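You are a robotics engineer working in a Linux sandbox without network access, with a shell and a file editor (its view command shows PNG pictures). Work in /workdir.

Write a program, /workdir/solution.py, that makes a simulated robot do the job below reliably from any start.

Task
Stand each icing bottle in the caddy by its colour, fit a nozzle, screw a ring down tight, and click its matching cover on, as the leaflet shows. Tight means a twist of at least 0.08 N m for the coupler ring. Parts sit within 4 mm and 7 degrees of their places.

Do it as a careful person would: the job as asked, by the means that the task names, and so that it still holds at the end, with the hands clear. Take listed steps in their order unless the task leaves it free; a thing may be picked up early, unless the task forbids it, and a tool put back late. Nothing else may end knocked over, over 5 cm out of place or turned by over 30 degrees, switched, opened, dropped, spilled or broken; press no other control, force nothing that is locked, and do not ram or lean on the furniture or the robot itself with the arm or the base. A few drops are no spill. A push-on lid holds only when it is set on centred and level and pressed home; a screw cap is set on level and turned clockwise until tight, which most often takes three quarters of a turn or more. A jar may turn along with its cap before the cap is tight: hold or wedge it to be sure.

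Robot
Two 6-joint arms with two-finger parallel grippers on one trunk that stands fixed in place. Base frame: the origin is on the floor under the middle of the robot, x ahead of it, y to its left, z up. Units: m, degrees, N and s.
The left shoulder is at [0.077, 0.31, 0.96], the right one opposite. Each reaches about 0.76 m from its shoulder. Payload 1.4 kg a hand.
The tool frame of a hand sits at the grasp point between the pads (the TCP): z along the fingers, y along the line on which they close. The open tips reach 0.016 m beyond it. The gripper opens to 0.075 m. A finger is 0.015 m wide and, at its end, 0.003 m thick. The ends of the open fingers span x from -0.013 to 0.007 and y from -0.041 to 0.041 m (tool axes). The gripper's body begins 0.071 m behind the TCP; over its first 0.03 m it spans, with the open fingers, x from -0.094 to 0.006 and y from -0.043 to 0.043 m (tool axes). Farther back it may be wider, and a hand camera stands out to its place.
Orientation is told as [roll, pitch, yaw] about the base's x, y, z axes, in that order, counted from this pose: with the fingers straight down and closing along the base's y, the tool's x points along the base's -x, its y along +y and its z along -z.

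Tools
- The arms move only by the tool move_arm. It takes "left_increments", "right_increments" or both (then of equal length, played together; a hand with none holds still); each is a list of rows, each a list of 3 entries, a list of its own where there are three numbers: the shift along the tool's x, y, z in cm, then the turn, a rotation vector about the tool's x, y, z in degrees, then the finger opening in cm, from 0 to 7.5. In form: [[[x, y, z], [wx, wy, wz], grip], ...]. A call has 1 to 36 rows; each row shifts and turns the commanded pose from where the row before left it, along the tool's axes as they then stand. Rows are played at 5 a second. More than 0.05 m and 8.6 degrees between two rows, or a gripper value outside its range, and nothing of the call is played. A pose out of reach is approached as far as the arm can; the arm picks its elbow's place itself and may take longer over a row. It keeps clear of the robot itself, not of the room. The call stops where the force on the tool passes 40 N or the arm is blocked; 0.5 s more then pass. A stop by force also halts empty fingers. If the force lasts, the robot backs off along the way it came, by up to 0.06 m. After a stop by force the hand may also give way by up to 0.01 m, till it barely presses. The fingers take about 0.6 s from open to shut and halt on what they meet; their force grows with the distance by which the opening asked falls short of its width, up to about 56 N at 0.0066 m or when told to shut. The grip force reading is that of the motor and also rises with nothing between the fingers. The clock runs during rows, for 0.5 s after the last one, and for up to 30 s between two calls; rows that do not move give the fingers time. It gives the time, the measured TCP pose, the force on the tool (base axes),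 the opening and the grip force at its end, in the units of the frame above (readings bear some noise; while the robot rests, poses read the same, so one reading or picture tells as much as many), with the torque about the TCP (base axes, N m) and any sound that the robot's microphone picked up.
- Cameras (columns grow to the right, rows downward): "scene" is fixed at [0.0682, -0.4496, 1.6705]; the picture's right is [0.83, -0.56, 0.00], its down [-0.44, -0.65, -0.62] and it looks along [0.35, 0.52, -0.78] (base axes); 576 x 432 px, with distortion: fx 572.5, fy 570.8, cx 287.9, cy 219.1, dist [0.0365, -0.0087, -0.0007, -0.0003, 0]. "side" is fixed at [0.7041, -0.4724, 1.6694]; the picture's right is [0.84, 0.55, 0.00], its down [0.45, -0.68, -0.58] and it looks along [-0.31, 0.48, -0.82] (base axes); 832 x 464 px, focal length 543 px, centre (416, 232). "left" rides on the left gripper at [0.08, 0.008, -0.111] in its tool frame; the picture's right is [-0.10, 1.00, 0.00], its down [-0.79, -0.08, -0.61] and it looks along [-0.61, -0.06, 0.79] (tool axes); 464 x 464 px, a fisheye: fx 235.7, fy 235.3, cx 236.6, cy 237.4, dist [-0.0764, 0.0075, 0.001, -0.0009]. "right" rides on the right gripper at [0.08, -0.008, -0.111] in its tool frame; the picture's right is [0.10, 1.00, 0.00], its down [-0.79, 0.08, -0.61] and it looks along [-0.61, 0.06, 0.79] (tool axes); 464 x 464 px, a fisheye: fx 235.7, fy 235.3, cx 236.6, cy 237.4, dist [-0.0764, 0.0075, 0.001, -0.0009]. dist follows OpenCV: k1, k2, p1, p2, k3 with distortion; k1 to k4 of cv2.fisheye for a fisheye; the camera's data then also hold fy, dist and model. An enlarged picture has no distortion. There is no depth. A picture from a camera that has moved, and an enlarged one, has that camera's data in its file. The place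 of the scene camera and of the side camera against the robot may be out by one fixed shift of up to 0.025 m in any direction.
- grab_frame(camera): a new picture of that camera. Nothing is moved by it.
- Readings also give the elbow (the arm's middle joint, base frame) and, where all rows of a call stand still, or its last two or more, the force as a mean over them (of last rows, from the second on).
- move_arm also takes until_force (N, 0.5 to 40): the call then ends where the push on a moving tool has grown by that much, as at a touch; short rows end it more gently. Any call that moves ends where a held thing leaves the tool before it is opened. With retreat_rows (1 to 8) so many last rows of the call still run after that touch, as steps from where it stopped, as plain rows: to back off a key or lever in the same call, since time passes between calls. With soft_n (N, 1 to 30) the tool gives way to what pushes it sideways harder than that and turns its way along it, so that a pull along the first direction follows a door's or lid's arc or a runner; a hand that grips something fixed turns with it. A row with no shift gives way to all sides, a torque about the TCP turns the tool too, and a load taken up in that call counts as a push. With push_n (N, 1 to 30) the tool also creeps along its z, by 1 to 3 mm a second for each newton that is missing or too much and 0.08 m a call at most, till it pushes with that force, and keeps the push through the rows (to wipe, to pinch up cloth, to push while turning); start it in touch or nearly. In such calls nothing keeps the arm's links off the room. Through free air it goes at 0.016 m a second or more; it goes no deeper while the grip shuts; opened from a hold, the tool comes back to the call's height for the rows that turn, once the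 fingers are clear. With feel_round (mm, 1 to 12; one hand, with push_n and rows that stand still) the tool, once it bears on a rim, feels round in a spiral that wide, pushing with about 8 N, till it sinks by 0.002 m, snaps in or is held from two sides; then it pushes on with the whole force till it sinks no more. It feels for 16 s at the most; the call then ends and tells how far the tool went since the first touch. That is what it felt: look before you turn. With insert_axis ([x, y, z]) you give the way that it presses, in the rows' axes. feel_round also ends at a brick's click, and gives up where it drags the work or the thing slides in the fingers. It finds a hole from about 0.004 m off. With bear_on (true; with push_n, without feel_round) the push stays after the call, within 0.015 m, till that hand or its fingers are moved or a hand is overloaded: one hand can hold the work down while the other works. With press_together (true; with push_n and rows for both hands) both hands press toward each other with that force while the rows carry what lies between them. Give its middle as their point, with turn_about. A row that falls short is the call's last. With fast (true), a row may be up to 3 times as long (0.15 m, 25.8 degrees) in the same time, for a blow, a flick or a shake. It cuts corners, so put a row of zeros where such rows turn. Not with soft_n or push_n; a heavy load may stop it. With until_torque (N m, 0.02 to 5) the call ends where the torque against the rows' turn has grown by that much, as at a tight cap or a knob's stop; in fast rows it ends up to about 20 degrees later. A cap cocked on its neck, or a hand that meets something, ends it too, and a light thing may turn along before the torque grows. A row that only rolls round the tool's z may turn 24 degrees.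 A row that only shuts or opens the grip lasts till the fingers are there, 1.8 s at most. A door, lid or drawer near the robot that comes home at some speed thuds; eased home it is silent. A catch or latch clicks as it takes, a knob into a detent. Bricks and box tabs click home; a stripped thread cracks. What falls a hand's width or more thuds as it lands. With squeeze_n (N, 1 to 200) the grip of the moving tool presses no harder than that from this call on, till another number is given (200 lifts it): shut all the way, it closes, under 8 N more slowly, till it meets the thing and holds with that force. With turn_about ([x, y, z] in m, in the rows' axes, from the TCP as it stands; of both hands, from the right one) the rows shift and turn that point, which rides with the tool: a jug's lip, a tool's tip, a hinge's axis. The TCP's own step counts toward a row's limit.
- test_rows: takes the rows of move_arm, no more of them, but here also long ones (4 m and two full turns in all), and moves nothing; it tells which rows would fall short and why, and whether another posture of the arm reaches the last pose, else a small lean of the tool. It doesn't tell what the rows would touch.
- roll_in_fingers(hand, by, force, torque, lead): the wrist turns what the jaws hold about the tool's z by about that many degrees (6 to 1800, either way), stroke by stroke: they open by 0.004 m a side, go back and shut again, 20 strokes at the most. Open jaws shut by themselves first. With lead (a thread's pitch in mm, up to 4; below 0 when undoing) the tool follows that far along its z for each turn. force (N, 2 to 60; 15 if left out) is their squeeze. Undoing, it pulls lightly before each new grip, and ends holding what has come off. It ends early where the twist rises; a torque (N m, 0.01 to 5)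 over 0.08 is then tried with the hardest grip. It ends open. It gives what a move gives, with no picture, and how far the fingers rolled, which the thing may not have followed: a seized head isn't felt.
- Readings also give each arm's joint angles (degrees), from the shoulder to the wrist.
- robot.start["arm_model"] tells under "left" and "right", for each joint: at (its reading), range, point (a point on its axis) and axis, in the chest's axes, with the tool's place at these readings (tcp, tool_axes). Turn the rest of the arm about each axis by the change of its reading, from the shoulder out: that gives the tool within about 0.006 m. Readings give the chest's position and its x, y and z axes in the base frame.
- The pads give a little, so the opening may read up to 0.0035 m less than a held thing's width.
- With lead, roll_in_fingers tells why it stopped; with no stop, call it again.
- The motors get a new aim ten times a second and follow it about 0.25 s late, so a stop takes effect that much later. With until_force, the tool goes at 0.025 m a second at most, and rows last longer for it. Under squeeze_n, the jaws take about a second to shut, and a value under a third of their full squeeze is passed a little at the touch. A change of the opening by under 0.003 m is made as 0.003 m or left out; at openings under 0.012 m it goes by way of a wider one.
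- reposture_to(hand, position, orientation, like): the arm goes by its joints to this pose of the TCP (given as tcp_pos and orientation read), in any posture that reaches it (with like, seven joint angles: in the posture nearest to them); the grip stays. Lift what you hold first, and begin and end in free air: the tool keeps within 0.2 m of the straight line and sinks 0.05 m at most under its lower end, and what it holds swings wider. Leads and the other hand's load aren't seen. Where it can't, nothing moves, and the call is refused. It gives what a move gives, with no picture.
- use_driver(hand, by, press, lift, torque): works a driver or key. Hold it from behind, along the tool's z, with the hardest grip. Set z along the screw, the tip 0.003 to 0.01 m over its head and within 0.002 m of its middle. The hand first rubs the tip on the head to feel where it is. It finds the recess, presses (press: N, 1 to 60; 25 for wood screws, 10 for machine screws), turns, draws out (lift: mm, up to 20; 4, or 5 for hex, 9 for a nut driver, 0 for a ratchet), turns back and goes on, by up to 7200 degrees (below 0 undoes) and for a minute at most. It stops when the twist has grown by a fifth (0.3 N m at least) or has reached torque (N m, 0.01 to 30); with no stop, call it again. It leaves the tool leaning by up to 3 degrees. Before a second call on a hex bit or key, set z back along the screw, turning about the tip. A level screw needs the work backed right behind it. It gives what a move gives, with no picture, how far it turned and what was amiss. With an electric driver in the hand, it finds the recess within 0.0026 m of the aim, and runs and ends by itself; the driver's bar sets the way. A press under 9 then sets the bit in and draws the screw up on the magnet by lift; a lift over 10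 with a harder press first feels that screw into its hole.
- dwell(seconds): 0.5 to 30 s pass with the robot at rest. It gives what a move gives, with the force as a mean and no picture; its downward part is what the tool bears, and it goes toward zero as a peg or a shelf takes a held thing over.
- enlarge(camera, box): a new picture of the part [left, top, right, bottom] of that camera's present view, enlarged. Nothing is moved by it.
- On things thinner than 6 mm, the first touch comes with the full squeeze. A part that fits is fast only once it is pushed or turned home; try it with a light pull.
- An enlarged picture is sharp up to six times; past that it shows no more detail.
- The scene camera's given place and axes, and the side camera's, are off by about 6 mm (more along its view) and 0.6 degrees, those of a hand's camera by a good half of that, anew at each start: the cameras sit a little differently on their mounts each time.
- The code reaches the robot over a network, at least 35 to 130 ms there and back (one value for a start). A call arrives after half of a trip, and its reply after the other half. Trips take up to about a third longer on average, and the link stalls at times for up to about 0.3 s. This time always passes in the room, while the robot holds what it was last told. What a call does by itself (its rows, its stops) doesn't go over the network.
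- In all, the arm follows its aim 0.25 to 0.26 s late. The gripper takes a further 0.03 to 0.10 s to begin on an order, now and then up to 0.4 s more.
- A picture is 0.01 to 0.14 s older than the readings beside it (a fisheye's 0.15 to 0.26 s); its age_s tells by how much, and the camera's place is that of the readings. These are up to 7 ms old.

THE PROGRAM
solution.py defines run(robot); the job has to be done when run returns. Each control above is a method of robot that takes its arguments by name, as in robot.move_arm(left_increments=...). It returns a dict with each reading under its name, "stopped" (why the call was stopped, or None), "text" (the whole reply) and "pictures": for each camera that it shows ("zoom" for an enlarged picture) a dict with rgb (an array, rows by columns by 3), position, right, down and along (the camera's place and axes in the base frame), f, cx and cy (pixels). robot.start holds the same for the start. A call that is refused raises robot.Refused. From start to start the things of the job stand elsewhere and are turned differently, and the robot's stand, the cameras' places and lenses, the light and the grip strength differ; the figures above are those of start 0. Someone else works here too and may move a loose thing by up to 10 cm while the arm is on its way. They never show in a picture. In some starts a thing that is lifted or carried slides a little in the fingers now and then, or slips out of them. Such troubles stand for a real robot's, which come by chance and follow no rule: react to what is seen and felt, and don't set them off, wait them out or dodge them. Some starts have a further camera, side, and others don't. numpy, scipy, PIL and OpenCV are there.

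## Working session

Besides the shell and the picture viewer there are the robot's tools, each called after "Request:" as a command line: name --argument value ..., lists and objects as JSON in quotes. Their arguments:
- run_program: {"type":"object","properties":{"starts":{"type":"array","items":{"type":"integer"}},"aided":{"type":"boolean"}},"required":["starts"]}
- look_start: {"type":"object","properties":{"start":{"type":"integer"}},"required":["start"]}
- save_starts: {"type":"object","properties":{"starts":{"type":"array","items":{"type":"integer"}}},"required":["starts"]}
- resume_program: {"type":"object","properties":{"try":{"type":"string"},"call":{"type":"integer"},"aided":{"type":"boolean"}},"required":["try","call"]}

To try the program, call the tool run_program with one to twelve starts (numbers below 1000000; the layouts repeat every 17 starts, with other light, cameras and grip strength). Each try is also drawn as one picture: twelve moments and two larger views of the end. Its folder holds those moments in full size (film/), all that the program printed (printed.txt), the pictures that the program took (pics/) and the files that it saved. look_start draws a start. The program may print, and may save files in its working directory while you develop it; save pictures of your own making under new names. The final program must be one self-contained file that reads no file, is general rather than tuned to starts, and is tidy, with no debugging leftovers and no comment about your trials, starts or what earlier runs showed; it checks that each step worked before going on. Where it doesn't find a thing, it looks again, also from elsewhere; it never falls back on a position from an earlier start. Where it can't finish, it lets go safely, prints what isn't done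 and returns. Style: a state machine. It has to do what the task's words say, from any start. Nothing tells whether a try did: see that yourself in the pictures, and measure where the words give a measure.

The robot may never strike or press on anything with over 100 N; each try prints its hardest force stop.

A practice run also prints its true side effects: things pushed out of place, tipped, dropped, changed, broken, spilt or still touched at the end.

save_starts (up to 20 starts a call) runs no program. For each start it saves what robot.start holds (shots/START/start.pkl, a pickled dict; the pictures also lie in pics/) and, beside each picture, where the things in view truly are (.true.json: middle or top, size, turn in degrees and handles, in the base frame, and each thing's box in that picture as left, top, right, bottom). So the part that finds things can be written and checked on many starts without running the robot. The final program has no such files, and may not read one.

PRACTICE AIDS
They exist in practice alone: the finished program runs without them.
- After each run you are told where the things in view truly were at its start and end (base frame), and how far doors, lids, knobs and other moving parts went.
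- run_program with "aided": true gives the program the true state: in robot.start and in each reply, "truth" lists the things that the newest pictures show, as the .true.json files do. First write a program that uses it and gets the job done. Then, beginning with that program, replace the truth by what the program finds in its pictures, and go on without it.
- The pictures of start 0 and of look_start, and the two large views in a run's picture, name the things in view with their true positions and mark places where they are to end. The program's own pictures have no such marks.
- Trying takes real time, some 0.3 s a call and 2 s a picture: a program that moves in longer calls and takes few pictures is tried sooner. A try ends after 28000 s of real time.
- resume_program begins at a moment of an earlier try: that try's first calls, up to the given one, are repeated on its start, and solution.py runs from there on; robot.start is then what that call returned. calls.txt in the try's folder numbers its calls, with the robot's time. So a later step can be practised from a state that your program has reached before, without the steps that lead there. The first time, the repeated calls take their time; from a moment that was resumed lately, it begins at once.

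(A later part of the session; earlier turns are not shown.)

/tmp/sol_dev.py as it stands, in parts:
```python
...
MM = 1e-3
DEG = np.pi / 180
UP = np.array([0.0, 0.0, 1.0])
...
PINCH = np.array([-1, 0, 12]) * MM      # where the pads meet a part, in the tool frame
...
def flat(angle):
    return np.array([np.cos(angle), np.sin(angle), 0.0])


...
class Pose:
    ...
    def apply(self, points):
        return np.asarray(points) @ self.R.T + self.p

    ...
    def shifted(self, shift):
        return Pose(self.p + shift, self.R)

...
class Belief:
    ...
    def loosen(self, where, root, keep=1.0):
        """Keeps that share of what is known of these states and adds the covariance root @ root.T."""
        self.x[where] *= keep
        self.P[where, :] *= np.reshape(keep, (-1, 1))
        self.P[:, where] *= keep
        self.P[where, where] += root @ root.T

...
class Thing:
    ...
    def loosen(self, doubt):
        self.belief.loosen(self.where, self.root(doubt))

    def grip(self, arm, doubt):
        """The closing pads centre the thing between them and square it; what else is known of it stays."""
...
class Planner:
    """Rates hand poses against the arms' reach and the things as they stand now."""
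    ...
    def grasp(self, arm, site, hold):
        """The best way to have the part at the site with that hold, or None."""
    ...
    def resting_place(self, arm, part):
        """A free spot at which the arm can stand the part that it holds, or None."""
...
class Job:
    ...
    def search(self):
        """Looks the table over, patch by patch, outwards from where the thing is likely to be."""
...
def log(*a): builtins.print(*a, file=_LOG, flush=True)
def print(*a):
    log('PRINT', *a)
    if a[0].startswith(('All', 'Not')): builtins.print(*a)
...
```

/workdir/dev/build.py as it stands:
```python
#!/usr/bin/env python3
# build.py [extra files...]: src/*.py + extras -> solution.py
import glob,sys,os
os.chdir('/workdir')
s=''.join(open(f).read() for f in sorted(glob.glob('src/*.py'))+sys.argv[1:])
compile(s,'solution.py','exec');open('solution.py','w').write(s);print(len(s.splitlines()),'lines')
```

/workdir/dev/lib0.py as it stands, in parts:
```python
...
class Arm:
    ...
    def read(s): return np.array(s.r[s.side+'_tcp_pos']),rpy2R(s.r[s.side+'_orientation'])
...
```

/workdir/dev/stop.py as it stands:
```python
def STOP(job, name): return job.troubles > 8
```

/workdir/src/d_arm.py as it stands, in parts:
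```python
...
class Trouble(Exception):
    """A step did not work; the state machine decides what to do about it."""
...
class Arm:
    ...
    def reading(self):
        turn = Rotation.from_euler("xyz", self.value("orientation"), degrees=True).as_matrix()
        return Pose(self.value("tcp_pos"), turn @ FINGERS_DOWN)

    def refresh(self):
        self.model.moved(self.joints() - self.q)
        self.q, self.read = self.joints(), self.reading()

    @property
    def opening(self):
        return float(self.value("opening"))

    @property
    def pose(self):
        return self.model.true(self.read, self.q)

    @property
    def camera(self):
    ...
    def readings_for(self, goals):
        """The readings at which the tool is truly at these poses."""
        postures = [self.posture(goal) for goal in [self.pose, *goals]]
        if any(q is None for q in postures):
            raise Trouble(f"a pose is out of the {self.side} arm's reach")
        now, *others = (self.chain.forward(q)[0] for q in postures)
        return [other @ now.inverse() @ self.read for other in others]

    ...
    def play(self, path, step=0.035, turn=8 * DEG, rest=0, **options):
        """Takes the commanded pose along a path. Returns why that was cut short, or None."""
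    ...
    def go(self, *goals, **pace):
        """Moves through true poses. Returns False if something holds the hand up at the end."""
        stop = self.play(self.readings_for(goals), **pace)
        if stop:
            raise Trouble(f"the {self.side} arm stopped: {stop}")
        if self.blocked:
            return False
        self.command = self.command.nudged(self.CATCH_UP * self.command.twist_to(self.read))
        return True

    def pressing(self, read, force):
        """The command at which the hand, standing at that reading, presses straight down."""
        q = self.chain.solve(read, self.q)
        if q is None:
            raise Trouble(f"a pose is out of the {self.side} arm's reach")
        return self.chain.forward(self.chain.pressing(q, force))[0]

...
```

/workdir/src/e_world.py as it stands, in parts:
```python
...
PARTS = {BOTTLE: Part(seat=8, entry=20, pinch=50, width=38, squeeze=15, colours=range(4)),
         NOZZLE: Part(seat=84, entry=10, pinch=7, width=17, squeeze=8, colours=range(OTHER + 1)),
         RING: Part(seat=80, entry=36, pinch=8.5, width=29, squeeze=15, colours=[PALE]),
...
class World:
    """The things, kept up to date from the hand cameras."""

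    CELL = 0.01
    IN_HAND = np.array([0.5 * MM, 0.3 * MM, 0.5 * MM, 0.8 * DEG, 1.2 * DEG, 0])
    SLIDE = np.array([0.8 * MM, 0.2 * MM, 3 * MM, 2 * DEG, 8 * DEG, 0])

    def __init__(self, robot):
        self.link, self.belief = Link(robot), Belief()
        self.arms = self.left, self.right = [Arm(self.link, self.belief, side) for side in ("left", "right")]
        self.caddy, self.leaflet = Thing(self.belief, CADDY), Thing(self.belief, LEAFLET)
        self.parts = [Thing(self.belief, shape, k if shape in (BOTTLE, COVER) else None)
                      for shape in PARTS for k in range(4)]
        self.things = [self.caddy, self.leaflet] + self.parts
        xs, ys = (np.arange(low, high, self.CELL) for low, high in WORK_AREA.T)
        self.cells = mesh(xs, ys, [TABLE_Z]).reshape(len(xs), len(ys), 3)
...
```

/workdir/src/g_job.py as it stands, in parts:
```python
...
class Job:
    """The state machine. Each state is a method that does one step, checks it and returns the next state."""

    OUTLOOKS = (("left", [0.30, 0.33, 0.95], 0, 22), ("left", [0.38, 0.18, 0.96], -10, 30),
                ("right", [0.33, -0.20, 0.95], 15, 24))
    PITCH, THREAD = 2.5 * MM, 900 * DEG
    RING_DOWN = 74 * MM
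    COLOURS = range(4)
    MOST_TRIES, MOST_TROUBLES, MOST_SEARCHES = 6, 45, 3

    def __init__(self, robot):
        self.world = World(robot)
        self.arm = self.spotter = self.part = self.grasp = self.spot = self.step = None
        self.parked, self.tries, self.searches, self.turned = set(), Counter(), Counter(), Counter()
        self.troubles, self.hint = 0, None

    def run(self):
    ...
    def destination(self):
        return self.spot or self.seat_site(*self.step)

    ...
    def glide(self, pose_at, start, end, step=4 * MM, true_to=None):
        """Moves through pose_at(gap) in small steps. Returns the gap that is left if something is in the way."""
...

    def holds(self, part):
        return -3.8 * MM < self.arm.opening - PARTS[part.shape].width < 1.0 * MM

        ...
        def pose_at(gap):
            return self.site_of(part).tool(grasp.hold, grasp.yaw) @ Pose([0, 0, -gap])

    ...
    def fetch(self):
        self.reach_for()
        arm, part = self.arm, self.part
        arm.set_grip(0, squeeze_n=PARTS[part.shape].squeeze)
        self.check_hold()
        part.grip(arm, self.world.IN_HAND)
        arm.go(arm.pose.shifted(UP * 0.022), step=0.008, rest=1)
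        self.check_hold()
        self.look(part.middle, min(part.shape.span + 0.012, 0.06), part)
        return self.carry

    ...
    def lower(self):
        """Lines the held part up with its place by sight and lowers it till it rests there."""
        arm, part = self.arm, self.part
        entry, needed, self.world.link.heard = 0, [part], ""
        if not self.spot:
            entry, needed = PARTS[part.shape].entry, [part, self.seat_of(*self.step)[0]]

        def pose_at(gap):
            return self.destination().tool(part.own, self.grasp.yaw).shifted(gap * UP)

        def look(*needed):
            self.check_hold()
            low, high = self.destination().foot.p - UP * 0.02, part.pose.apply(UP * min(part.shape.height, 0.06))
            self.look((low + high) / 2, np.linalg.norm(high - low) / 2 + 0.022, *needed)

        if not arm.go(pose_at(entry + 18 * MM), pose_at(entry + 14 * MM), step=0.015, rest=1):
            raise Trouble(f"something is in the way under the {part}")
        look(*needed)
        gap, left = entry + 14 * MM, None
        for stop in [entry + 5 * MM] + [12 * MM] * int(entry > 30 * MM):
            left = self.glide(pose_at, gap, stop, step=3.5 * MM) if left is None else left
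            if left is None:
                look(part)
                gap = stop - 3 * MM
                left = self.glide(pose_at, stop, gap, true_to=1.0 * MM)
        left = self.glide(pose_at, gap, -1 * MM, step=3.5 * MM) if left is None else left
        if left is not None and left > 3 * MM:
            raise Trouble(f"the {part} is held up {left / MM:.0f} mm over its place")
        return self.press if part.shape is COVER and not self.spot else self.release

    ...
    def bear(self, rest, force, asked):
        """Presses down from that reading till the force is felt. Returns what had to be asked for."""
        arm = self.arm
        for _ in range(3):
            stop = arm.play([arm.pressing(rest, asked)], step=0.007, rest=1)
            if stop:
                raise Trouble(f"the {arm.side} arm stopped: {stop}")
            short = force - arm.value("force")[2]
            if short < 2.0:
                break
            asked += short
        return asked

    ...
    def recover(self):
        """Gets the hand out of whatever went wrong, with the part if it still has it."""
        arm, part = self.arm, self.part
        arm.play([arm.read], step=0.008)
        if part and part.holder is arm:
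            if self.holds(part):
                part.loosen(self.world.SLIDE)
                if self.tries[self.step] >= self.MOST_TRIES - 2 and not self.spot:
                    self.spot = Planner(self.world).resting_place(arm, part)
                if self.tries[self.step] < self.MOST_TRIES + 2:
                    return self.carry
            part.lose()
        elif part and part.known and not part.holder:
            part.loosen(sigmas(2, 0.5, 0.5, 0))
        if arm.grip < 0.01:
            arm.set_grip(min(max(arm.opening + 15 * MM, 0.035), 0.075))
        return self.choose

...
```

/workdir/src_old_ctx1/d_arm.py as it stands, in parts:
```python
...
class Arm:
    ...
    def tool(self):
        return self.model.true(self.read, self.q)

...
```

```bash
cd /workdir && python3 - <<'E'
import sys;sys.path.insert(0,'dev');from r import *
sub('e_world.py','pinch=7, width=17, squeeze=8','pinch=7, width=17, squeeze=14',
'''    SLIDE = np.array([0.8 * MM, 0.2 * MM, 3 * MM, 2 * DEG, 8 * DEG, 0])
''','''    SLIDE = np.array([0.8 * MM, 0.2 * MM, 3 * MM, 2 * DEG, 8 * DEG, 0])
    KNOCK = np.array([2 * MM, 0.2 * MM, 2.5 * MM, 2 * DEG, 8 * DEG, 0])
''')
sub('g_job.py','MOST_TRIES, MOST_TROUBLES, MOST_SEARCHES = 6, 45, 3','''AIMS = np.array([0, 0, 1.5, -1.5]) * MM      # outwards from the place, at each try with the same hold
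    MOST_TRIES, MOST_TROUBLES, MOST_SEARCHES = 12, 60, 3''',
'self.troubles, self.hint = 0, None','self.troubles, self.failures, self.hint = 0, 0, None',
'''    def holds(self, part):
''','''    def sink(self, pose_at, gap):
        """Lowers the hand through pose_at(gap) till it is down or held up. Returns the gap that is left."""
        arm = self.arm
        while True:
            gap -= 3 * MM
            arm.follow(arm.readings_for([pose_at(gap)]), step=0.006)
            left = (arm.pose.apply(PINCH) - pose_at(0).apply(PINCH))[2]
            if left < 0.6 * MM:
                return left
            if arm.blocked or left - gap > 6.5 * MM:
                arm.follow([arm.read], step=0.008)
                return left

    def holds(self, part):
''','''        part.grip(arm, self.world.IN_HAND)
''','''        part.grip(arm, self.world.IN_HAND)
        self.failures = 0
''','''            return self.destination().tool(part.own, self.grasp.yaw).shifted(gap * UP)
''','''            aim = self.AIMS[self.failures % len(self.AIMS)] * flat(self.grasp.yaw)
            return self.destination().tool(part.own, self.grasp.yaw).shifted(aim + gap * UP)
''','''        left = self.glide(pose_at, gap, -1 * MM, step=3.5 * MM) if left is None else left
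        if left is not None and left > 3 * MM:
''','''        left = self.sink(pose_at, gap) if left is None else left
        if left > 3.5 * MM:
''','''            stop = arm.play([arm.pressing(rest, asked)], step=0.007, rest=1)
            if stop:
                raise Trouble(f"the {arm.side} arm stopped: {stop}")
''','''            arm.follow([arm.pressing(rest, asked)], step=0.007, rest=1)
''','''                part.loosen(self.world.SLIDE)
                if self.tries[self.step] >= self.MOST_TRIES - 2 and not self.spot:
                    self.spot = Planner(self.world).resting_place(arm, part)
                if self.tries[self.step] < self.MOST_TRIES + 2:
                    return self.carry
''','''                part.loosen(self.world.KNOCK)
                self.failures += 1
                if self.failures >= len(self.AIMS):
                    self.spot = Planner(self.world).resting_place(arm, part)
                if self.failures < 2 * len(self.AIMS):
                    return self.carry
''')
sub('d_arm.py','''    @property
    def blocked(self):''','''    def follow(self, path, **pace):
        """Takes the commanded pose along a path that has to be run to its end."""
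        stop = self.play(path, **pace)
        if stop:
            raise Trouble(f"the {self.side} arm stopped: {stop}")

    @property
    def blocked(self):''','''        stop = self.play(self.readings_for(goals), **pace)
        if stop:
            raise Trouble(f"the {self.side} arm stopped: {stop}")
''','''        self.follow(self.readings_for(goals), **pace)
''')
E
dev/w.sh 104 021 1246 1262 'caddy q|leaflet|cover q|bottle| nozzle q' | cut -c1-150; for r in 105 106; do grep -E "^==|snap" runs/021_start$r/log.txt | grep -A1 -E "== press" | head -0; awk '/== press/{p=1} /== release/{p=0} p&&/^#/{if(match($0,/F \[[^]]*\]/)) f=substr($0,RSTART+2,RLENGTH-2); if($0~/snap|click/) print $1,"snap",pf,"->",f; pf=f}' runs/021_start$r/log.txt; done; grep -m3 -i "heard" runs/021_start105/log.txt | cut -c1-300
```

```text
#1246 r n1 [545.1,8.2,866.0] F [4.7,3.8,1.5] o 28.5 12.8 lag [-0.1,-0.5,-0.9]
#1247 r n1 [544.9,7.8,861.4] F [7.8,5.9,0.4] o 28.5 12.9 lag [-0.3,-0.9,-2.3]
#1248 r n1 [545.8,8.2,860.9] F [-5.4,-3.4,0.2] o 28.5 13.2 lag [0.6,-0.6,0.5]
#1249 r n1 [545.5,8.5,854.9] F [6.6,3.8,1.0] o 28.5 12.9 lag [0.1,-0.3,-2.3]
#1250 r n1 [545.5,7.1,852.6] F [7.2,5.4,-0.1] o 28.5 13.1 lag [0.2,-1.6,-1.3]
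#1251 r n1 [545.0,8.8,851.3] F [3.8,3.0,1.2] o 28.5 13.2 lag [-0.3,-0.0,0.7]
 seer#1252 ring* q0.95 sh0.71 d[0.1,0.1,-0.1] 0.2 own [4.3,0.1,20.8] lean 0.3 ERR[-4,-6,1] 
 seer#1252 ring q0.85/0.86 sh0.51 d[0.3,0.3,0.1] 1.0 own [0.5,0.1,73.5] lean 1.5 ERR[-3,-6,0] 
 seel#1253 ring* q0.92 sh0.37 d[-5.2,4.8,2.4] 0.7 own [4.3,0.1,20.9] lean 0.6 ERR[-4,-7,1] 
 seel#1253 ring q0.85/0.85 sh0.63 d[1.0,-0.8,-0.6] 0.3 own [0.5,0.1,73.4] lean 1.5 ERR[-3,-6,0] 
#1254 r n1 [545.7,10.1,850.1] F [1.3,0.1,0.7] o 28.5 13.4 lag [0.5,1.2,2.4]
#1255 r n1 [544.2,8.6,846.2] F [6.5,3.4,0.7] o 28.5 13.1 lag [-0.9,-0.3,-1.6]
#1256 r n1 [545.3,8.9,847.5] F [-2.0,-0.6,-2.3] o 28.5 13.2 lag [0.1,-0.1,-0.2]
#1257 r n1 [546.4,9.9,845.8] F [-11.0,-7.3,-0.9] o 28.5 13.2 lag [1.1,1.0,1.4]
#1258 r n1 [545.8,10.2,843.0] F [2.9,1.2,2.9] o 28.5 13.2 lag [0.6,1.2,1.9]
#1259 r n1 [548.2,11.7,842.2] F [1.4,1.8,5.6] o 28.8 13.5 lag [2.8,2.7,4.6]
PRINT lower: the ring is held up 3 mm over its place
== recover real2074 (ring,blue) ring 
#1260 r n1 [547.4,12.2,842.4] F [-6.7,-4.8,-0.9] o 28.5 13.4 lag [-0.8,0.5,0.2]
== carry real2076 (ring,blue) ring 
#1261 l n4 [249.3,461.3,961.6] F [-2.6,-3.4,-3.0] o 15.0 0.1 lag [-0.8,1.3,1.5]
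#1262 r n5 [545.0,10.1,913.1] F [-7.9,-5.3,-1.2] o 28.5 13.0 lag [-0.1,1.1,1.0]
#1008 snap [0.3, -1.0, 19.7] -> [0.1, -0.6, 21.6]
#1052 snap [0.9, -0.7, 8.2] -> [-4.4, 2.4, 12.1]
#1097 snap [-2.3, -1.1, 22.0] -> [-2.4, -1.5, 21.7]
#1143 snap [3.9, 2.3, 11.1] -> [2.0, 1.3, 13.2]
#1033 snap [-5.2, -3.6, 19.9] -> [-3.6, -3.7, 23.5]
#1078 snap [-2.0, 2.1, 14.5] -> [-4.1, 2.6, 18.5]
#1123 snap [-5.6, -2.7, 15.7] -> [-1.2, -1.1, 21.2]
#1172 snap [-2.4, -2.1, 23.9] -> [-0.4, -0.2, 27.4]
#1008 t1405.7 r n4  [460.8, 165.1, 854.4] F [0.1, -0.6, 21.6] T [0.03, 0.04, 0.04] o 16.1 24.9  ['heard: snap'] lag [28.0, 33.9, 39.8]
#1052 t1467.2 l n4  [476.3, 96.1, 860.6] F [-4.4, 2.4, 12.1] T [0.03, 0.05, -0.05] o 16.1 24.4  ['heard: snap'] lag [20.0, -9.8, 16.1]
#1097 t1525.3 r n2 {'squeeze_n': np.float64(30.0)} [493.7, 33.5, 858.7] F [-2.4, -1.5, 21.7] T [0.05, 0.08, 0.01] o 15.8 29.8  ['heard: snap'] lag [19.2, 14.3, 22.8]
```

```bash
cd /workdir && cat > dev/sc.py <<'E'
#!/usr/bin/env python3
# per screwing: the tightening strokes (push, torque z, stop) and totals
import sys,re,glob
for d in sorted(glob.glob(f'/workdir/runs/{sys.argv[1]}_start*')):
    L=open(d+'/log.txt').read().split('\n');print('##',d.split('/')[-1]);cur=None;prev=None
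    for l in L:
        if l.startswith('== '):
            if cur: print(cur+f' strokes {ns} ring {last}')
            cur=None
            if l.startswith('== screw'): cur=re.search(r"'ring', '(\w+)'",l)[1][:2];ns=0;last=''
        elif cur and l.startswith('#'):
            F=eval(re.search(r' F (\[.*?\])',l)[1]);T=eval(re.search(r' T (\[.*?\])',l)[1])
            if 'squeeze_n' in l: ns+=1
            if 'until_torque' in l:
                r=re.search(r'stopped in row (\d+)',l);cur+=f" |{l.split()[2]}{l.split()[3]} F{prev[2]:.0f} "+(f'stop@{r[1]}' if r else f'T{T[2]:.2f}')
            prev=F
        elif cur and ' ring q' in l and 'own [' in l:
            o=eval(re.search(r'own (\[.*?\])',l)[1])
            if o[2]<100 and 'MISS' not in l: last=o[2]
E
chmod +x dev/sc.py; dev/sc.py 021
```

```text
## 021_start104
pi |ln18 F21 stop@12 |ln18 F24 stop@3 |ln7 F25 T0.14 strokes 10 ring 73.5
gr |ln18 F25 stop@11 |ln18 F26 stop@3 |ln7 F23 T0.17 strokes 10 ring 73.4
bl |ln15 F25 stop@11 |ln15 F24 stop@3 |ln7 F22 T0.21 strokes 11 ring 73.4
## 021_start105
pi |ln18 F22 stop@13 |ln18 F24 stop@3 |ln7 F22 T0.20 strokes 10 ring 73.4
ye |ln18 F22 stop@10 |ln18 F25 stop@3 |ln7 F23 T0.24 strokes 10 ring 73.4
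gr |ln18 F24 stop@10 |ln18 F26 stop@3 |ln7 F25 T0.25 strokes 10 ring 73.4
bl |rn18 F25 stop@12 |rn18 F26 stop@3 |rn7 F23 T0.21 strokes 10 ring 73.4
## 021_start106
pi |ln18 F24 stop@11 |ln18 F25 stop@3 |ln7 F24 T0.28 strokes 10 ring 73.3
ye |ln16 F22 stop@11 |ln16 F25 stop@3 |ln7 F24 T0.24 strokes 11 ring 73.5
gr |rn18 F26 stop@11 |rn18 F25 stop@3 |rn7 F24 T0.20 strokes 10 ring 73.4
bl |rn18 F25 stop@10 |rn18 F25 stop@3 |rn7 F25 T0.20 strokes 10 ring 73.2
## 021_start107
pi |ln18 F21 stop@15 |ln18 F23 stop@3 |ln7 F23 T0.24 strokes 10 ring 73.7
ye |ln18 F22 stop@11 |ln18 F24 stop@3 |ln7 F23 T0.21 strokes 10 ring 73.5
gr |ln18 F23 stop@12 |ln18 F24 stop@3 |ln7 F22 T0.24 strokes 10 ring 73.5
bl |ln18 F23 stop@10 |ln18 F26 stop@3 |ln7 F24 T0.17 strokes 10 ring 73.5
```

```bash
cd /workdir && echo "def STOP(job, name): return job.troubles > 10 or name == 'search' and job.searches[job.sought()[0]] >= 1 and job.sought()[0].last_place is not None" > dev/stop.py && python3 dev/build.py dev/debug.py dev/stop.py
```

```text
2063 lines
```

Request:
run_program --starts '[108,109,110,111,112,113,114,116]' --aided true

```text
start 108: the program ran to its end; ended at 2086 s after 1622 calls; force stops 0; side effects: none; picture: runs/022_start108/film.png
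truly, at the start (base frame, m): bottle caddy middle [0.612, -0.049, 0.754], turned -85.0 degrees; pink icing bottle middle [0.445, 0.134, 0.787], turned -55.0 degrees; piping nozzle middle [0.413, -0.244, 0.76], turned -92.0 degrees; yellow icing bottle middle [0.515, 0.173, 0.787], turned 25.0 degrees; piping nozzle middle [0.464, -0.247, 0.76], turned -92.0 degrees; green icing bottle middle [0.419, -0.029, 0.787], turned -94.0 degrees; piping nozzle middle [0.515, -0.249, 0.76], turned -92.0 degrees; blue icing bottle middle [0.623, 0.228, 0.787], turned -109.0 degrees; piping nozzle middle [0.566, -0.251, 0.76], turned -92.0 degrees; coupler ring middle [0.411, -0.294, 0.752], turned -92.0 degrees; pink nozzle cover middle [0.511, -0.348, 0.754], turned -92.0 degrees; coupler ring middle [0.462, -0.296, 0.752], turned -92.0 degrees; yellow nozzle cover middle [0.409, -0.344, 0.754], turned -92.0 degrees; coupler ring middle [0.513, -0.299, 0.752], turned -92.0 degrees; green nozzle cover middle [0.562, -0.351, 0.754], turned -92.0 degrees; coupler ring middle [0.564, -0.301, 0.752], turned -92.0 degrees
truly, at the end (base frame, m): bottle caddy middle [0.633, -0.041, 0.754], turned -85.0 degrees; pink icing bottle middle [0.646, 0.061, 0.788], turned -88.0 degrees; piping nozzle middle [0.641, -0.141, 0.848], turned -98.0 degrees; yellow icing bottle middle [0.63, -0.007, 0.795], turned -23.0 degrees; piping nozzle middle [0.635, -0.075, 0.848], turned -118.0 degrees; green icing bottle middle [0.635, -0.075, 0.795], turned -155.0 degrees; piping nozzle middle [0.629, -0.007, 0.848], turned -101.0 degrees; blue icing bottle middle [0.641, -0.141, 0.795], turned 174.0 degrees; piping nozzle middle [0.695, 0.065, 0.807], turned -77.0 degrees; coupler ring middle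 [0.678, 0.064, 0.801], turned 98.0 degrees; pink nozzle cover middle [0.709, 0.067, 0.812], turned -60.0 degrees; coupler ring middle [0.641, -0.141, 0.83], turned 82.0 degrees; yellow nozzle cover middle [0.629, -0.007, 0.863], turned -57.0 degrees; coupler ring middle [0.635, -0.075, 0.83], turned 63.0 degrees; green nozzle cover middle [0.635, -0.075, 0.863], turned -65.0 degrees; coupler ring middle [0.63, -0.007, 0.83], turned 100.0 degrees

start 109: the program ran to its end; ended at 2116 s after 1585 calls; force stops 1, the hardest at 40 N; side effects: none; picture: runs/022_start109/film.png
truly, at the start (base frame, m): bottle caddy middle [0.479, 0.049, 0.754], turned -83.0 degrees; pink icing bottle middle [0.454, 0.355, 0.787], turned 25.0 degrees; piping nozzle middle [0.342, -0.169, 0.76], turned -91.0 degrees; yellow icing bottle middle [0.506, 0.255, 0.787], turned 152.0 degrees; piping nozzle middle [0.393, -0.17, 0.76], turned -91.0 degrees; green icing bottle middle [0.317, 0.238, 0.787], turned 48.0 degrees; piping nozzle middle [0.444, -0.171, 0.76], turned -91.0 degrees; blue icing bottle middle [0.6, 0.379, 0.787], turned -115.0 degrees; piping nozzle middle [0.495, -0.172, 0.76], turned -91.0 degrees; coupler ring middle [0.342, -0.219, 0.752], turned -91.0 degrees; pink nozzle cover middle [0.443, -0.271, 0.754], turned -91.0 degrees; coupler ring middle [0.393, -0.22, 0.752], turned -91.0 degrees; yellow nozzle cover middle [0.341, -0.269, 0.754], turned -91.0 degrees; coupler ring middle [0.443, -0.221, 0.752], turned -91.0 degrees; green nozzle cover middle [0.494, -0.272, 0.754], turned -91.0 degrees; coupler ring middle [0.494, -0.222, 0.752], turned -91.0 degrees
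truly, at the end (base frame, m): bottle caddy middle [0.48, 0.051, 0.754], turned -83.0 degrees; pink icing bottle middle [0.467, 0.149, 0.795], turned -158.0 degrees; piping nozzle middle [0.491, -0.045, 0.848], turned 44.0 degrees; yellow icing bottle middle [0.317, 0.066, 0.759], turned -136.0 degrees; piping nozzle middle [0.483, 0.019, 0.848], turned 140.0 degrees; green icing bottle middle [0.483, 0.019, 0.795], turned -125.0 degrees; piping nozzle middle [0.354, 0.028, 0.758], turned 41.0 degrees; blue icing bottle middle [0.491, -0.046, 0.795], turned -44.0 degrees; piping nozzle middle [0.468, 0.149, 0.848], turned 147.0 degrees; coupler ring middle [0.491, -0.046, 0.83], turned -137.0 degrees; pink nozzle cover middle [0.468, 0.149, 0.863], turned -50.0 degrees; coupler ring middle [0.483, 0.019, 0.83], turned -41.0 degrees; yellow nozzle cover middle [0.469, 0.086, 0.757], turned 67.0 degrees; coupler ring middle [0.342, 0.041, 0.759], turned -136.0 degrees; green nozzle cover middle [0.483, 0.019, 0.863], turned -59.0 degrees; coupler ring middle [0.467, 0.149, 0.83], turned -34.0 degrees

start 110: the program ran to its end; ended at 1578 s after 1144 calls; force stops 0; side effects: none; picture: runs/022_start110/film.png
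truly, at the start (base frame, m): bottle caddy middle [0.454, 0.005, 0.754], turned -90.0 degrees; pink icing bottle middle [0.338, 0.211, 0.787], turned -108.0 degrees; piping nozzle middle [0.288, -0.241, 0.76], turned -89.0 degrees; yellow icing bottle middle [0.406, 0.226, 0.787], turned -37.0 degrees; piping nozzle middle [0.339, -0.24, 0.76], turned -89.0 degrees; green icing bottle middle [0.275, 0.015, 0.787], turned 5.0 degrees; piping nozzle middle [0.39, -0.239, 0.76], turned -89.0 degrees; blue icing bottle middle [0.485, 0.345, 0.787], turned 82.0 degrees; piping nozzle middle [0.441, -0.238, 0.76], turned -89.0 degrees; coupler ring middle [0.289, -0.291, 0.752], turned -89.0 degrees; pink nozzle cover middle [0.392, -0.339, 0.754], turned -89.0 degrees; coupler ring middle [0.34, -0.29, 0.752], turned -89.0 degrees; yellow nozzle cover middle [0.29, -0.341, 0.754], turned -89.0 degrees; coupler ring middle [0.391, -0.289, 0.752], turned -89.0 degrees; green nozzle cover middle [0.443, -0.338, 0.754], turned -89.0 degrees; coupler ring middle [0.442, -0.288, 0.752], turned -89.0 degrees
truly, at the end (base frame, m): bottle caddy middle [0.454, 0.006, 0.754], turned -90.0 degrees; pink icing bottle middle [0.454, 0.105, 0.795], turned 164.0 degrees; piping nozzle middle [0.454, -0.094, 0.848], turned -168.0 degrees; yellow icing bottle middle [0.454, 0.04, 0.795], turned -172.0 degrees; piping nozzle middle [0.455, -0.027, 0.848], turned -165.0 degrees; green icing bottle middle [0.455, -0.026, 0.795], turned -73.0 degrees; piping nozzle middle [0.454, 0.04, 0.848], turned -174.0 degrees; blue icing bottle middle [0.453, -0.094, 0.795], turned -73.0 degrees; piping nozzle middle [0.454, 0.106, 0.848], turned -133.0 degrees; coupler ring middle [0.453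, -0.094, 0.83], turned 11.0 degrees; pink nozzle cover middle [0.454, 0.106, 0.863], turned -36.0 degrees; coupler ring middle [0.455, -0.026, 0.83], turned 19.0 degrees; yellow nozzle cover middle [0.454, 0.04, 0.863], turned -98.0 degrees; coupler ring middle [0.454, 0.04, 0.83], turned 16.0 degrees; green nozzle cover middle [0.455, -0.027, 0.863], turned -49.0 degrees; coupler ring middle [0.454, 0.105, 0.83], turned 56.0 degrees
All four bottles are fitted.

start 111: the program ran to its end; ended at 1621 s after 1305 calls; force stops 0; side effects: none; picture: runs/022_start111/film.png
truly, at the start (base frame, m): bottle caddy middle [0.52, 0.085, 0.754], turned -94.0 degrees; pink icing bottle middle [0.364, 0.429, 0.787], turned 55.0 degrees; piping nozzle middle [0.367, -0.126, 0.76], turned -94.0 degrees; yellow icing bottle middle [0.568, 0.334, 0.787], turned 165.0 degrees; piping nozzle middle [0.418, -0.13, 0.76], turned -94.0 degrees; green icing bottle middle [0.377, 0.15, 0.787], turned 166.0 degrees; piping nozzle middle [0.468, -0.134, 0.76], turned -94.0 degrees; blue icing bottle middle [0.649, 0.421, 0.787], turned 36.0 degrees; piping nozzle middle [0.519, -0.138, 0.76], turned -94.0 degrees; coupler ring middle [0.363, -0.176, 0.752], turned -94.0 degrees; pink nozzle cover middle [0.461, -0.234, 0.754], turned -94.0 degrees; coupler ring middle [0.414, -0.18, 0.752], turned -94.0 degrees; yellow nozzle cover middle [0.359, -0.226, 0.754], turned -94.0 degrees; coupler ring middle [0.465, -0.184, 0.752], turned -94.0 degrees; green nozzle cover middle [0.512, -0.238, 0.754], turned -94.0 degrees; coupler ring middle [0.516, -0.188, 0.752], turned -94.0 degrees
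truly, at the end (base frame, m): bottle caddy middle [0.52, 0.085, 0.754], turned -94.0 degrees; pink icing bottle middle [0.527, 0.183, 0.795], turned -42.0 degrees; piping nozzle middle [0.521, 0.118, 0.848], turned -122.0 degrees; yellow icing bottle middle [0.522, 0.118, 0.795], turned 67.0 degrees; piping nozzle middle [0.514, -0.013, 0.848], turned -146.0 degrees; green icing bottle middle [0.518, 0.053, 0.795], turned 104.0 degrees; piping nozzle middle [0.518, 0.053, 0.848], turned -130.0 degrees; blue icing bottle middle [0.514, -0.013, 0.795], turned -63.0 degrees; piping nozzle middle [0.528, 0.183, 0.848], turned -125.0 degrees; coupler ring middle [0.514, -0.013, 0.83], turned 39.0 degrees; pink nozzle cover middle [0.528, 0.183, 0.863], turned -58.0 degrees; coupler ring middle [0.518, 0.053, 0.83], turned 52.0 degrees; yellow nozzle cover middle [0.521, 0.118, 0.863], turned -55.0 degrees; coupler ring middle [0.522, 0.118, 0.83], turned 49.0 degrees; green nozzle cover middle [0.518, 0.053, 0.863], turned -65.0 degrees; coupler ring middle [0.527, 0.183, 0.83], turned 60.0 degrees
All four bottles are fitted.

start 112: the program ran to its end; ended at 611 s after 421 calls; force stops 0; side effects: none; picture: runs/022_start112/film.png
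truly, at the start (base frame, m): bottle caddy middle [0.538, 0.096, 0.754], turned -86.0 degrees; pink icing bottle middle [0.503, 0.374, 0.787], turned 27.0 degrees; piping nozzle middle [0.424, -0.115, 0.76], turned -94.0 degrees; yellow icing bottle middle [0.503, 0.294, 0.787], turned 175.0 degrees; piping nozzle middle [0.475, -0.118, 0.76], turned -94.0 degrees; green icing bottle middle [0.43, 0.369, 0.787], turned -98.0 degrees; piping nozzle middle [0.525, -0.121, 0.76], turned -94.0 degrees; blue icing bottle middle [0.517, 0.498, 0.787], turned -26.0 degrees; piping nozzle middle [0.576, -0.125, 0.76], turned -94.0 degrees; coupler ring middle [0.42, -0.164, 0.752], turned -94.0 degrees; pink nozzle cover middle [0.519, -0.221, 0.754], turned -94.0 degrees; coupler ring middle [0.471, -0.168, 0.752], turned -94.0 degrees; yellow nozzle cover middle [0.417, -0.214, 0.754], turned -94.0 degrees; coupler ring middle [0.522, -0.171, 0.752], turned -94.0 degrees; green nozzle cover middle [0.57, -0.224, 0.754], turned -94.0 degrees; coupler ring middle [0.573, -0.174, 0.752], turned -94.0 degrees
truly, at the end (base frame, m): bottle caddy middle [0.538, 0.096, 0.754], turned -86.0 degrees; pink icing bottle middle [0.531, 0.196, 0.795], turned 6.0 degrees; piping nozzle middle [0.424, -0.115, 0.76], turned -94.0 degrees; yellow icing bottle middle [0.535, 0.128, 0.795], turned 156.0 degrees; piping nozzle middle [0.475, -0.118, 0.76], turned -94.0 degrees; green icing bottle middle [0.449, 0.065, 0.759], turned -122.0 degrees; piping nozzle middle [0.525, -0.121, 0.76], turned -94.0 degrees; blue icing bottle middle [0.517, 0.498, 0.787], turned -26.0 degrees; piping nozzle middle [0.576, -0.125, 0.76], turned -94.0 degrees; coupler ring middle [0.42, -0.164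, 0.752], turned -94.0 degrees; pink nozzle cover middle [0.519, -0.221, 0.754], turned -94.0 degrees; coupler ring middle [0.471, -0.168, 0.752], turned -94.0 degrees; yellow nozzle cover middle [0.417, -0.214, 0.754], turned -94.0 degrees; coupler ring middle [0.522, -0.171, 0.752], turned -94.0 degrees; green nozzle cover middle [0.57, -0.224, 0.754], turned -94.0 degrees; coupler ring middle [0.573, -0.174, 0.752], turned -94.0 degrees

start 113: the program ran to its end; ended at 1617 s after 1237 calls; force stops 0; side effects: none; picture: runs/022_start113/film.png
truly, at the start (base frame, m): bottle caddy middle [0.514, 0.105, 0.754], turned -92.0 degrees; pink icing bottle middle [0.331, 0.486, 0.787], turned -109.0 degrees; piping nozzle middle [0.324, -0.091, 0.76], turned -90.0 degrees; yellow icing bottle middle [0.4, 0.165, 0.787], turned -131.0 degrees; piping nozzle middle [0.375, -0.092, 0.76], turned -90.0 degrees; green icing bottle middle [0.369, 0.282, 0.787], turned -180.0 degrees; piping nozzle middle [0.426, -0.092, 0.76], turned -90.0 degrees; blue icing bottle middle [0.504, 0.41, 0.787], turned -91.0 degrees; piping nozzle middle [0.477, -0.092, 0.76], turned -90.0 degrees; coupler ring middle [0.323, -0.141, 0.752], turned -90.0 degrees; pink nozzle cover middle [0.425, -0.192, 0.754], turned -90.0 degrees; coupler ring middle [0.374, -0.142, 0.752], turned -90.0 degrees; yellow nozzle cover middle [0.323, -0.191, 0.754], turned -90.0 degrees; coupler ring middle [0.425, -0.142, 0.752], turned -90.0 degrees; green nozzle cover middle [0.476, -0.192, 0.754], turned -90.0 degrees; coupler ring middle [0.476, -0.142, 0.752], turned -90.0 degrees
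truly, at the end (base frame, m): bottle caddy middle [0.516, 0.104, 0.754], turned -92.0 degrees; pink icing bottle middle [0.518, 0.202, 0.795], turned 101.0 degrees; piping nozzle middle [0.514, 0.006, 0.848], turned -135.0 degrees; yellow icing bottle middle [0.516, 0.137, 0.795], turned 174.0 degrees; piping nozzle middle [0.517, 0.073, 0.848], turned -177.0 degrees; green icing bottle middle [0.516, 0.072, 0.795], turned 43.0 degrees; piping nozzle middle [0.516, 0.137, 0.848], turned -109.0 degrees; blue icing bottle middle [0.513, 0.006, 0.795], turned 165.0 degrees; piping nozzle middle [0.518, 0.202, 0.848], turned -164.0 degrees; coupler ring middle [0.513, 0.006, 0.83], turned 43.0 degrees; pink nozzle cover middle [0.518, 0.202, 0.863], turned -52.0 degrees; coupler ring middle [0.516, 0.072, 0.83], turned 3.0 degrees; yellow nozzle cover middle [0.516, 0.137, 0.863], turned -47.0 degrees; coupler ring middle [0.516, 0.137, 0.83], turned 63.0 degrees; green nozzle cover middle [0.517, 0.073, 0.863], turned -65.0 degrees; coupler ring middle [0.518, 0.202, 0.83], turned 20.0 degrees
All four bottles are fitted.

start 114: the program ran to its end; ended at 1564 s after 1145 calls; force stops 0; side effects: none; picture: runs/022_start114/film.png
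truly, at the start (base frame, m): bottle caddy middle [0.436, 0.073, 0.754], turned -72.0 degrees; pink icing bottle middle [0.457, 0.421, 0.787], turned -57.0 degrees; piping nozzle middle [0.325, -0.128, 0.76], turned -93.0 degrees; yellow icing bottle middle [0.431, 0.257, 0.787], turned -110.0 degrees; piping nozzle middle [0.376, -0.131, 0.76], turned -93.0 degrees; green icing bottle middle [0.305, 0.181, 0.787], turned -124.0 degrees; piping nozzle middle [0.427, -0.133, 0.76], turned -93.0 degrees; blue icing bottle middle [0.547, 0.353, 0.787], turned -88.0 degrees; piping nozzle middle [0.478, -0.136, 0.76], turned -93.0 degrees; coupler ring middle [0.323, -0.178, 0.752], turned -93.0 degrees; pink nozzle cover middle [0.422, -0.233, 0.754], turned -93.0 degrees; coupler ring middle [0.374, -0.181, 0.752], turned -93.0 degrees; yellow nozzle cover middle [0.32, -0.228, 0.754], turned -93.0 degrees; coupler ring middle [0.425, -0.183, 0.752], turned -93.0 degrees; green nozzle cover middle [0.473, -0.236, 0.754], turned -93.0 degrees; coupler ring middle [0.475, -0.186, 0.752], turned -93.0 degrees
truly, at the end (base frame, m): bottle caddy middle [0.436, 0.075, 0.754], turned -73.0 degrees; pink icing bottle middle [0.406, 0.17, 0.795], turned -164.0 degrees; piping nozzle middle [0.465, -0.02, 0.848], turned -118.0 degrees; yellow icing bottle middle [0.426, 0.105, 0.795], turned 161.0 degrees; piping nozzle middle [0.444, 0.044, 0.848], turned -131.0 degrees; green icing bottle middle [0.444, 0.044, 0.795], turned 156.0 degrees; piping nozzle middle [0.426, 0.105, 0.848], turned -134.0 degrees; blue icing bottle middle [0.465, -0.02, 0.795], turned 172.0 degrees; piping nozzle middle [0.406, 0.17, 0.848], turned -138.0 degrees; coupler ring middle [0.465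, -0.02, 0.83], turned 55.0 degrees; pink nozzle cover middle [0.406, 0.17, 0.863], turned -51.0 degrees; coupler ring middle [0.444, 0.044, 0.83], turned 49.0 degrees; yellow nozzle cover middle [0.426, 0.105, 0.863], turned -57.0 degrees; coupler ring middle [0.426, 0.105, 0.83], turned 49.0 degrees; green nozzle cover middle [0.444, 0.044, 0.863], turned -61.0 degrees; coupler ring middle [0.406, 0.17, 0.83], turned 56.0 degrees
All four bottles are fitted.

start 116: the program ran to its end; ended at 1720 s after 1305 calls; force stops 1, the hardest at 44 N; side effects: none; picture: runs/022_start116/film.png
truly, at the start (base frame, m): bottle caddy middle [0.495, 0.028, 0.754], turned -83.0 degrees; pink icing bottle middle [0.409, 0.343, 0.787], turned 18.0 degrees; piping nozzle middle [0.309, -0.223, 0.76], turned -88.0 degrees; yellow icing bottle middle [0.473, 0.324, 0.787], turned 83.0 degrees; piping nozzle middle [0.36, -0.222, 0.76], turned -88.0 degrees; green icing bottle middle [0.308, 0.18, 0.787], turned 178.0 degrees; piping nozzle middle [0.411, -0.22, 0.76], turned -88.0 degrees; blue icing bottle middle [0.626, 0.321, 0.787], turned -163.0 degrees; piping nozzle middle [0.462, -0.219, 0.76], turned -88.0 degrees; coupler ring middle [0.31, -0.273, 0.752], turned -88.0 degrees; pink nozzle cover middle [0.413, -0.32, 0.754], turned -88.0 degrees; coupler ring middle [0.361, -0.272, 0.752], turned -88.0 degrees; yellow nozzle cover middle [0.311, -0.323, 0.754], turned -88.0 degrees; coupler ring middle [0.412, -0.27, 0.752], turned -88.0 degrees; green nozzle cover middle [0.464, -0.319, 0.754], turned -88.0 degrees; coupler ring middle [0.463, -0.269, 0.752], turned -88.0 degrees
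truly, at the end (base frame, m): bottle caddy middle [0.505, 0.023, 0.754], turned -81.0 degrees; pink icing bottle middle [0.49, 0.122, 0.795], turned -112.0 degrees; piping nozzle middle [0.52, -0.076, 0.848], turned -107.0 degrees; yellow icing bottle middle [0.501, 0.057, 0.795], turned -56.0 degrees; piping nozzle middle [0.51, -0.01, 0.848], turned -162.0 degrees; green icing bottle middle [0.509, -0.01, 0.795], turned 48.0 degrees; piping nozzle middle [0.501, 0.058, 0.848], turned -177.0 degrees; blue icing bottle middle [0.52, -0.076, 0.795], turned 97.0 degrees; piping nozzle middle [0.49, 0.122, 0.848], turned -157.0 degrees; coupler ring middle [0.52, -0.076, 0.83], turned 73.0 degrees; pink nozzle cover middle [0.49, 0.122, 0.863], turned -41.0 degrees; coupler ring middle [0.509, -0.01, 0.83], turned 19.0 degrees; yellow nozzle cover middle [0.501, 0.058, 0.863], turned -92.0 degrees; coupler ring middle [0.501, 0.057, 0.83], turned 4.0 degrees; green nozzle cover middle [0.51, -0.01, 0.863], turned -51.0 degrees; coupler ring middle [0.49, 0.122, 0.83], turned 31.0 degrees
All four bottles are fitted.
```

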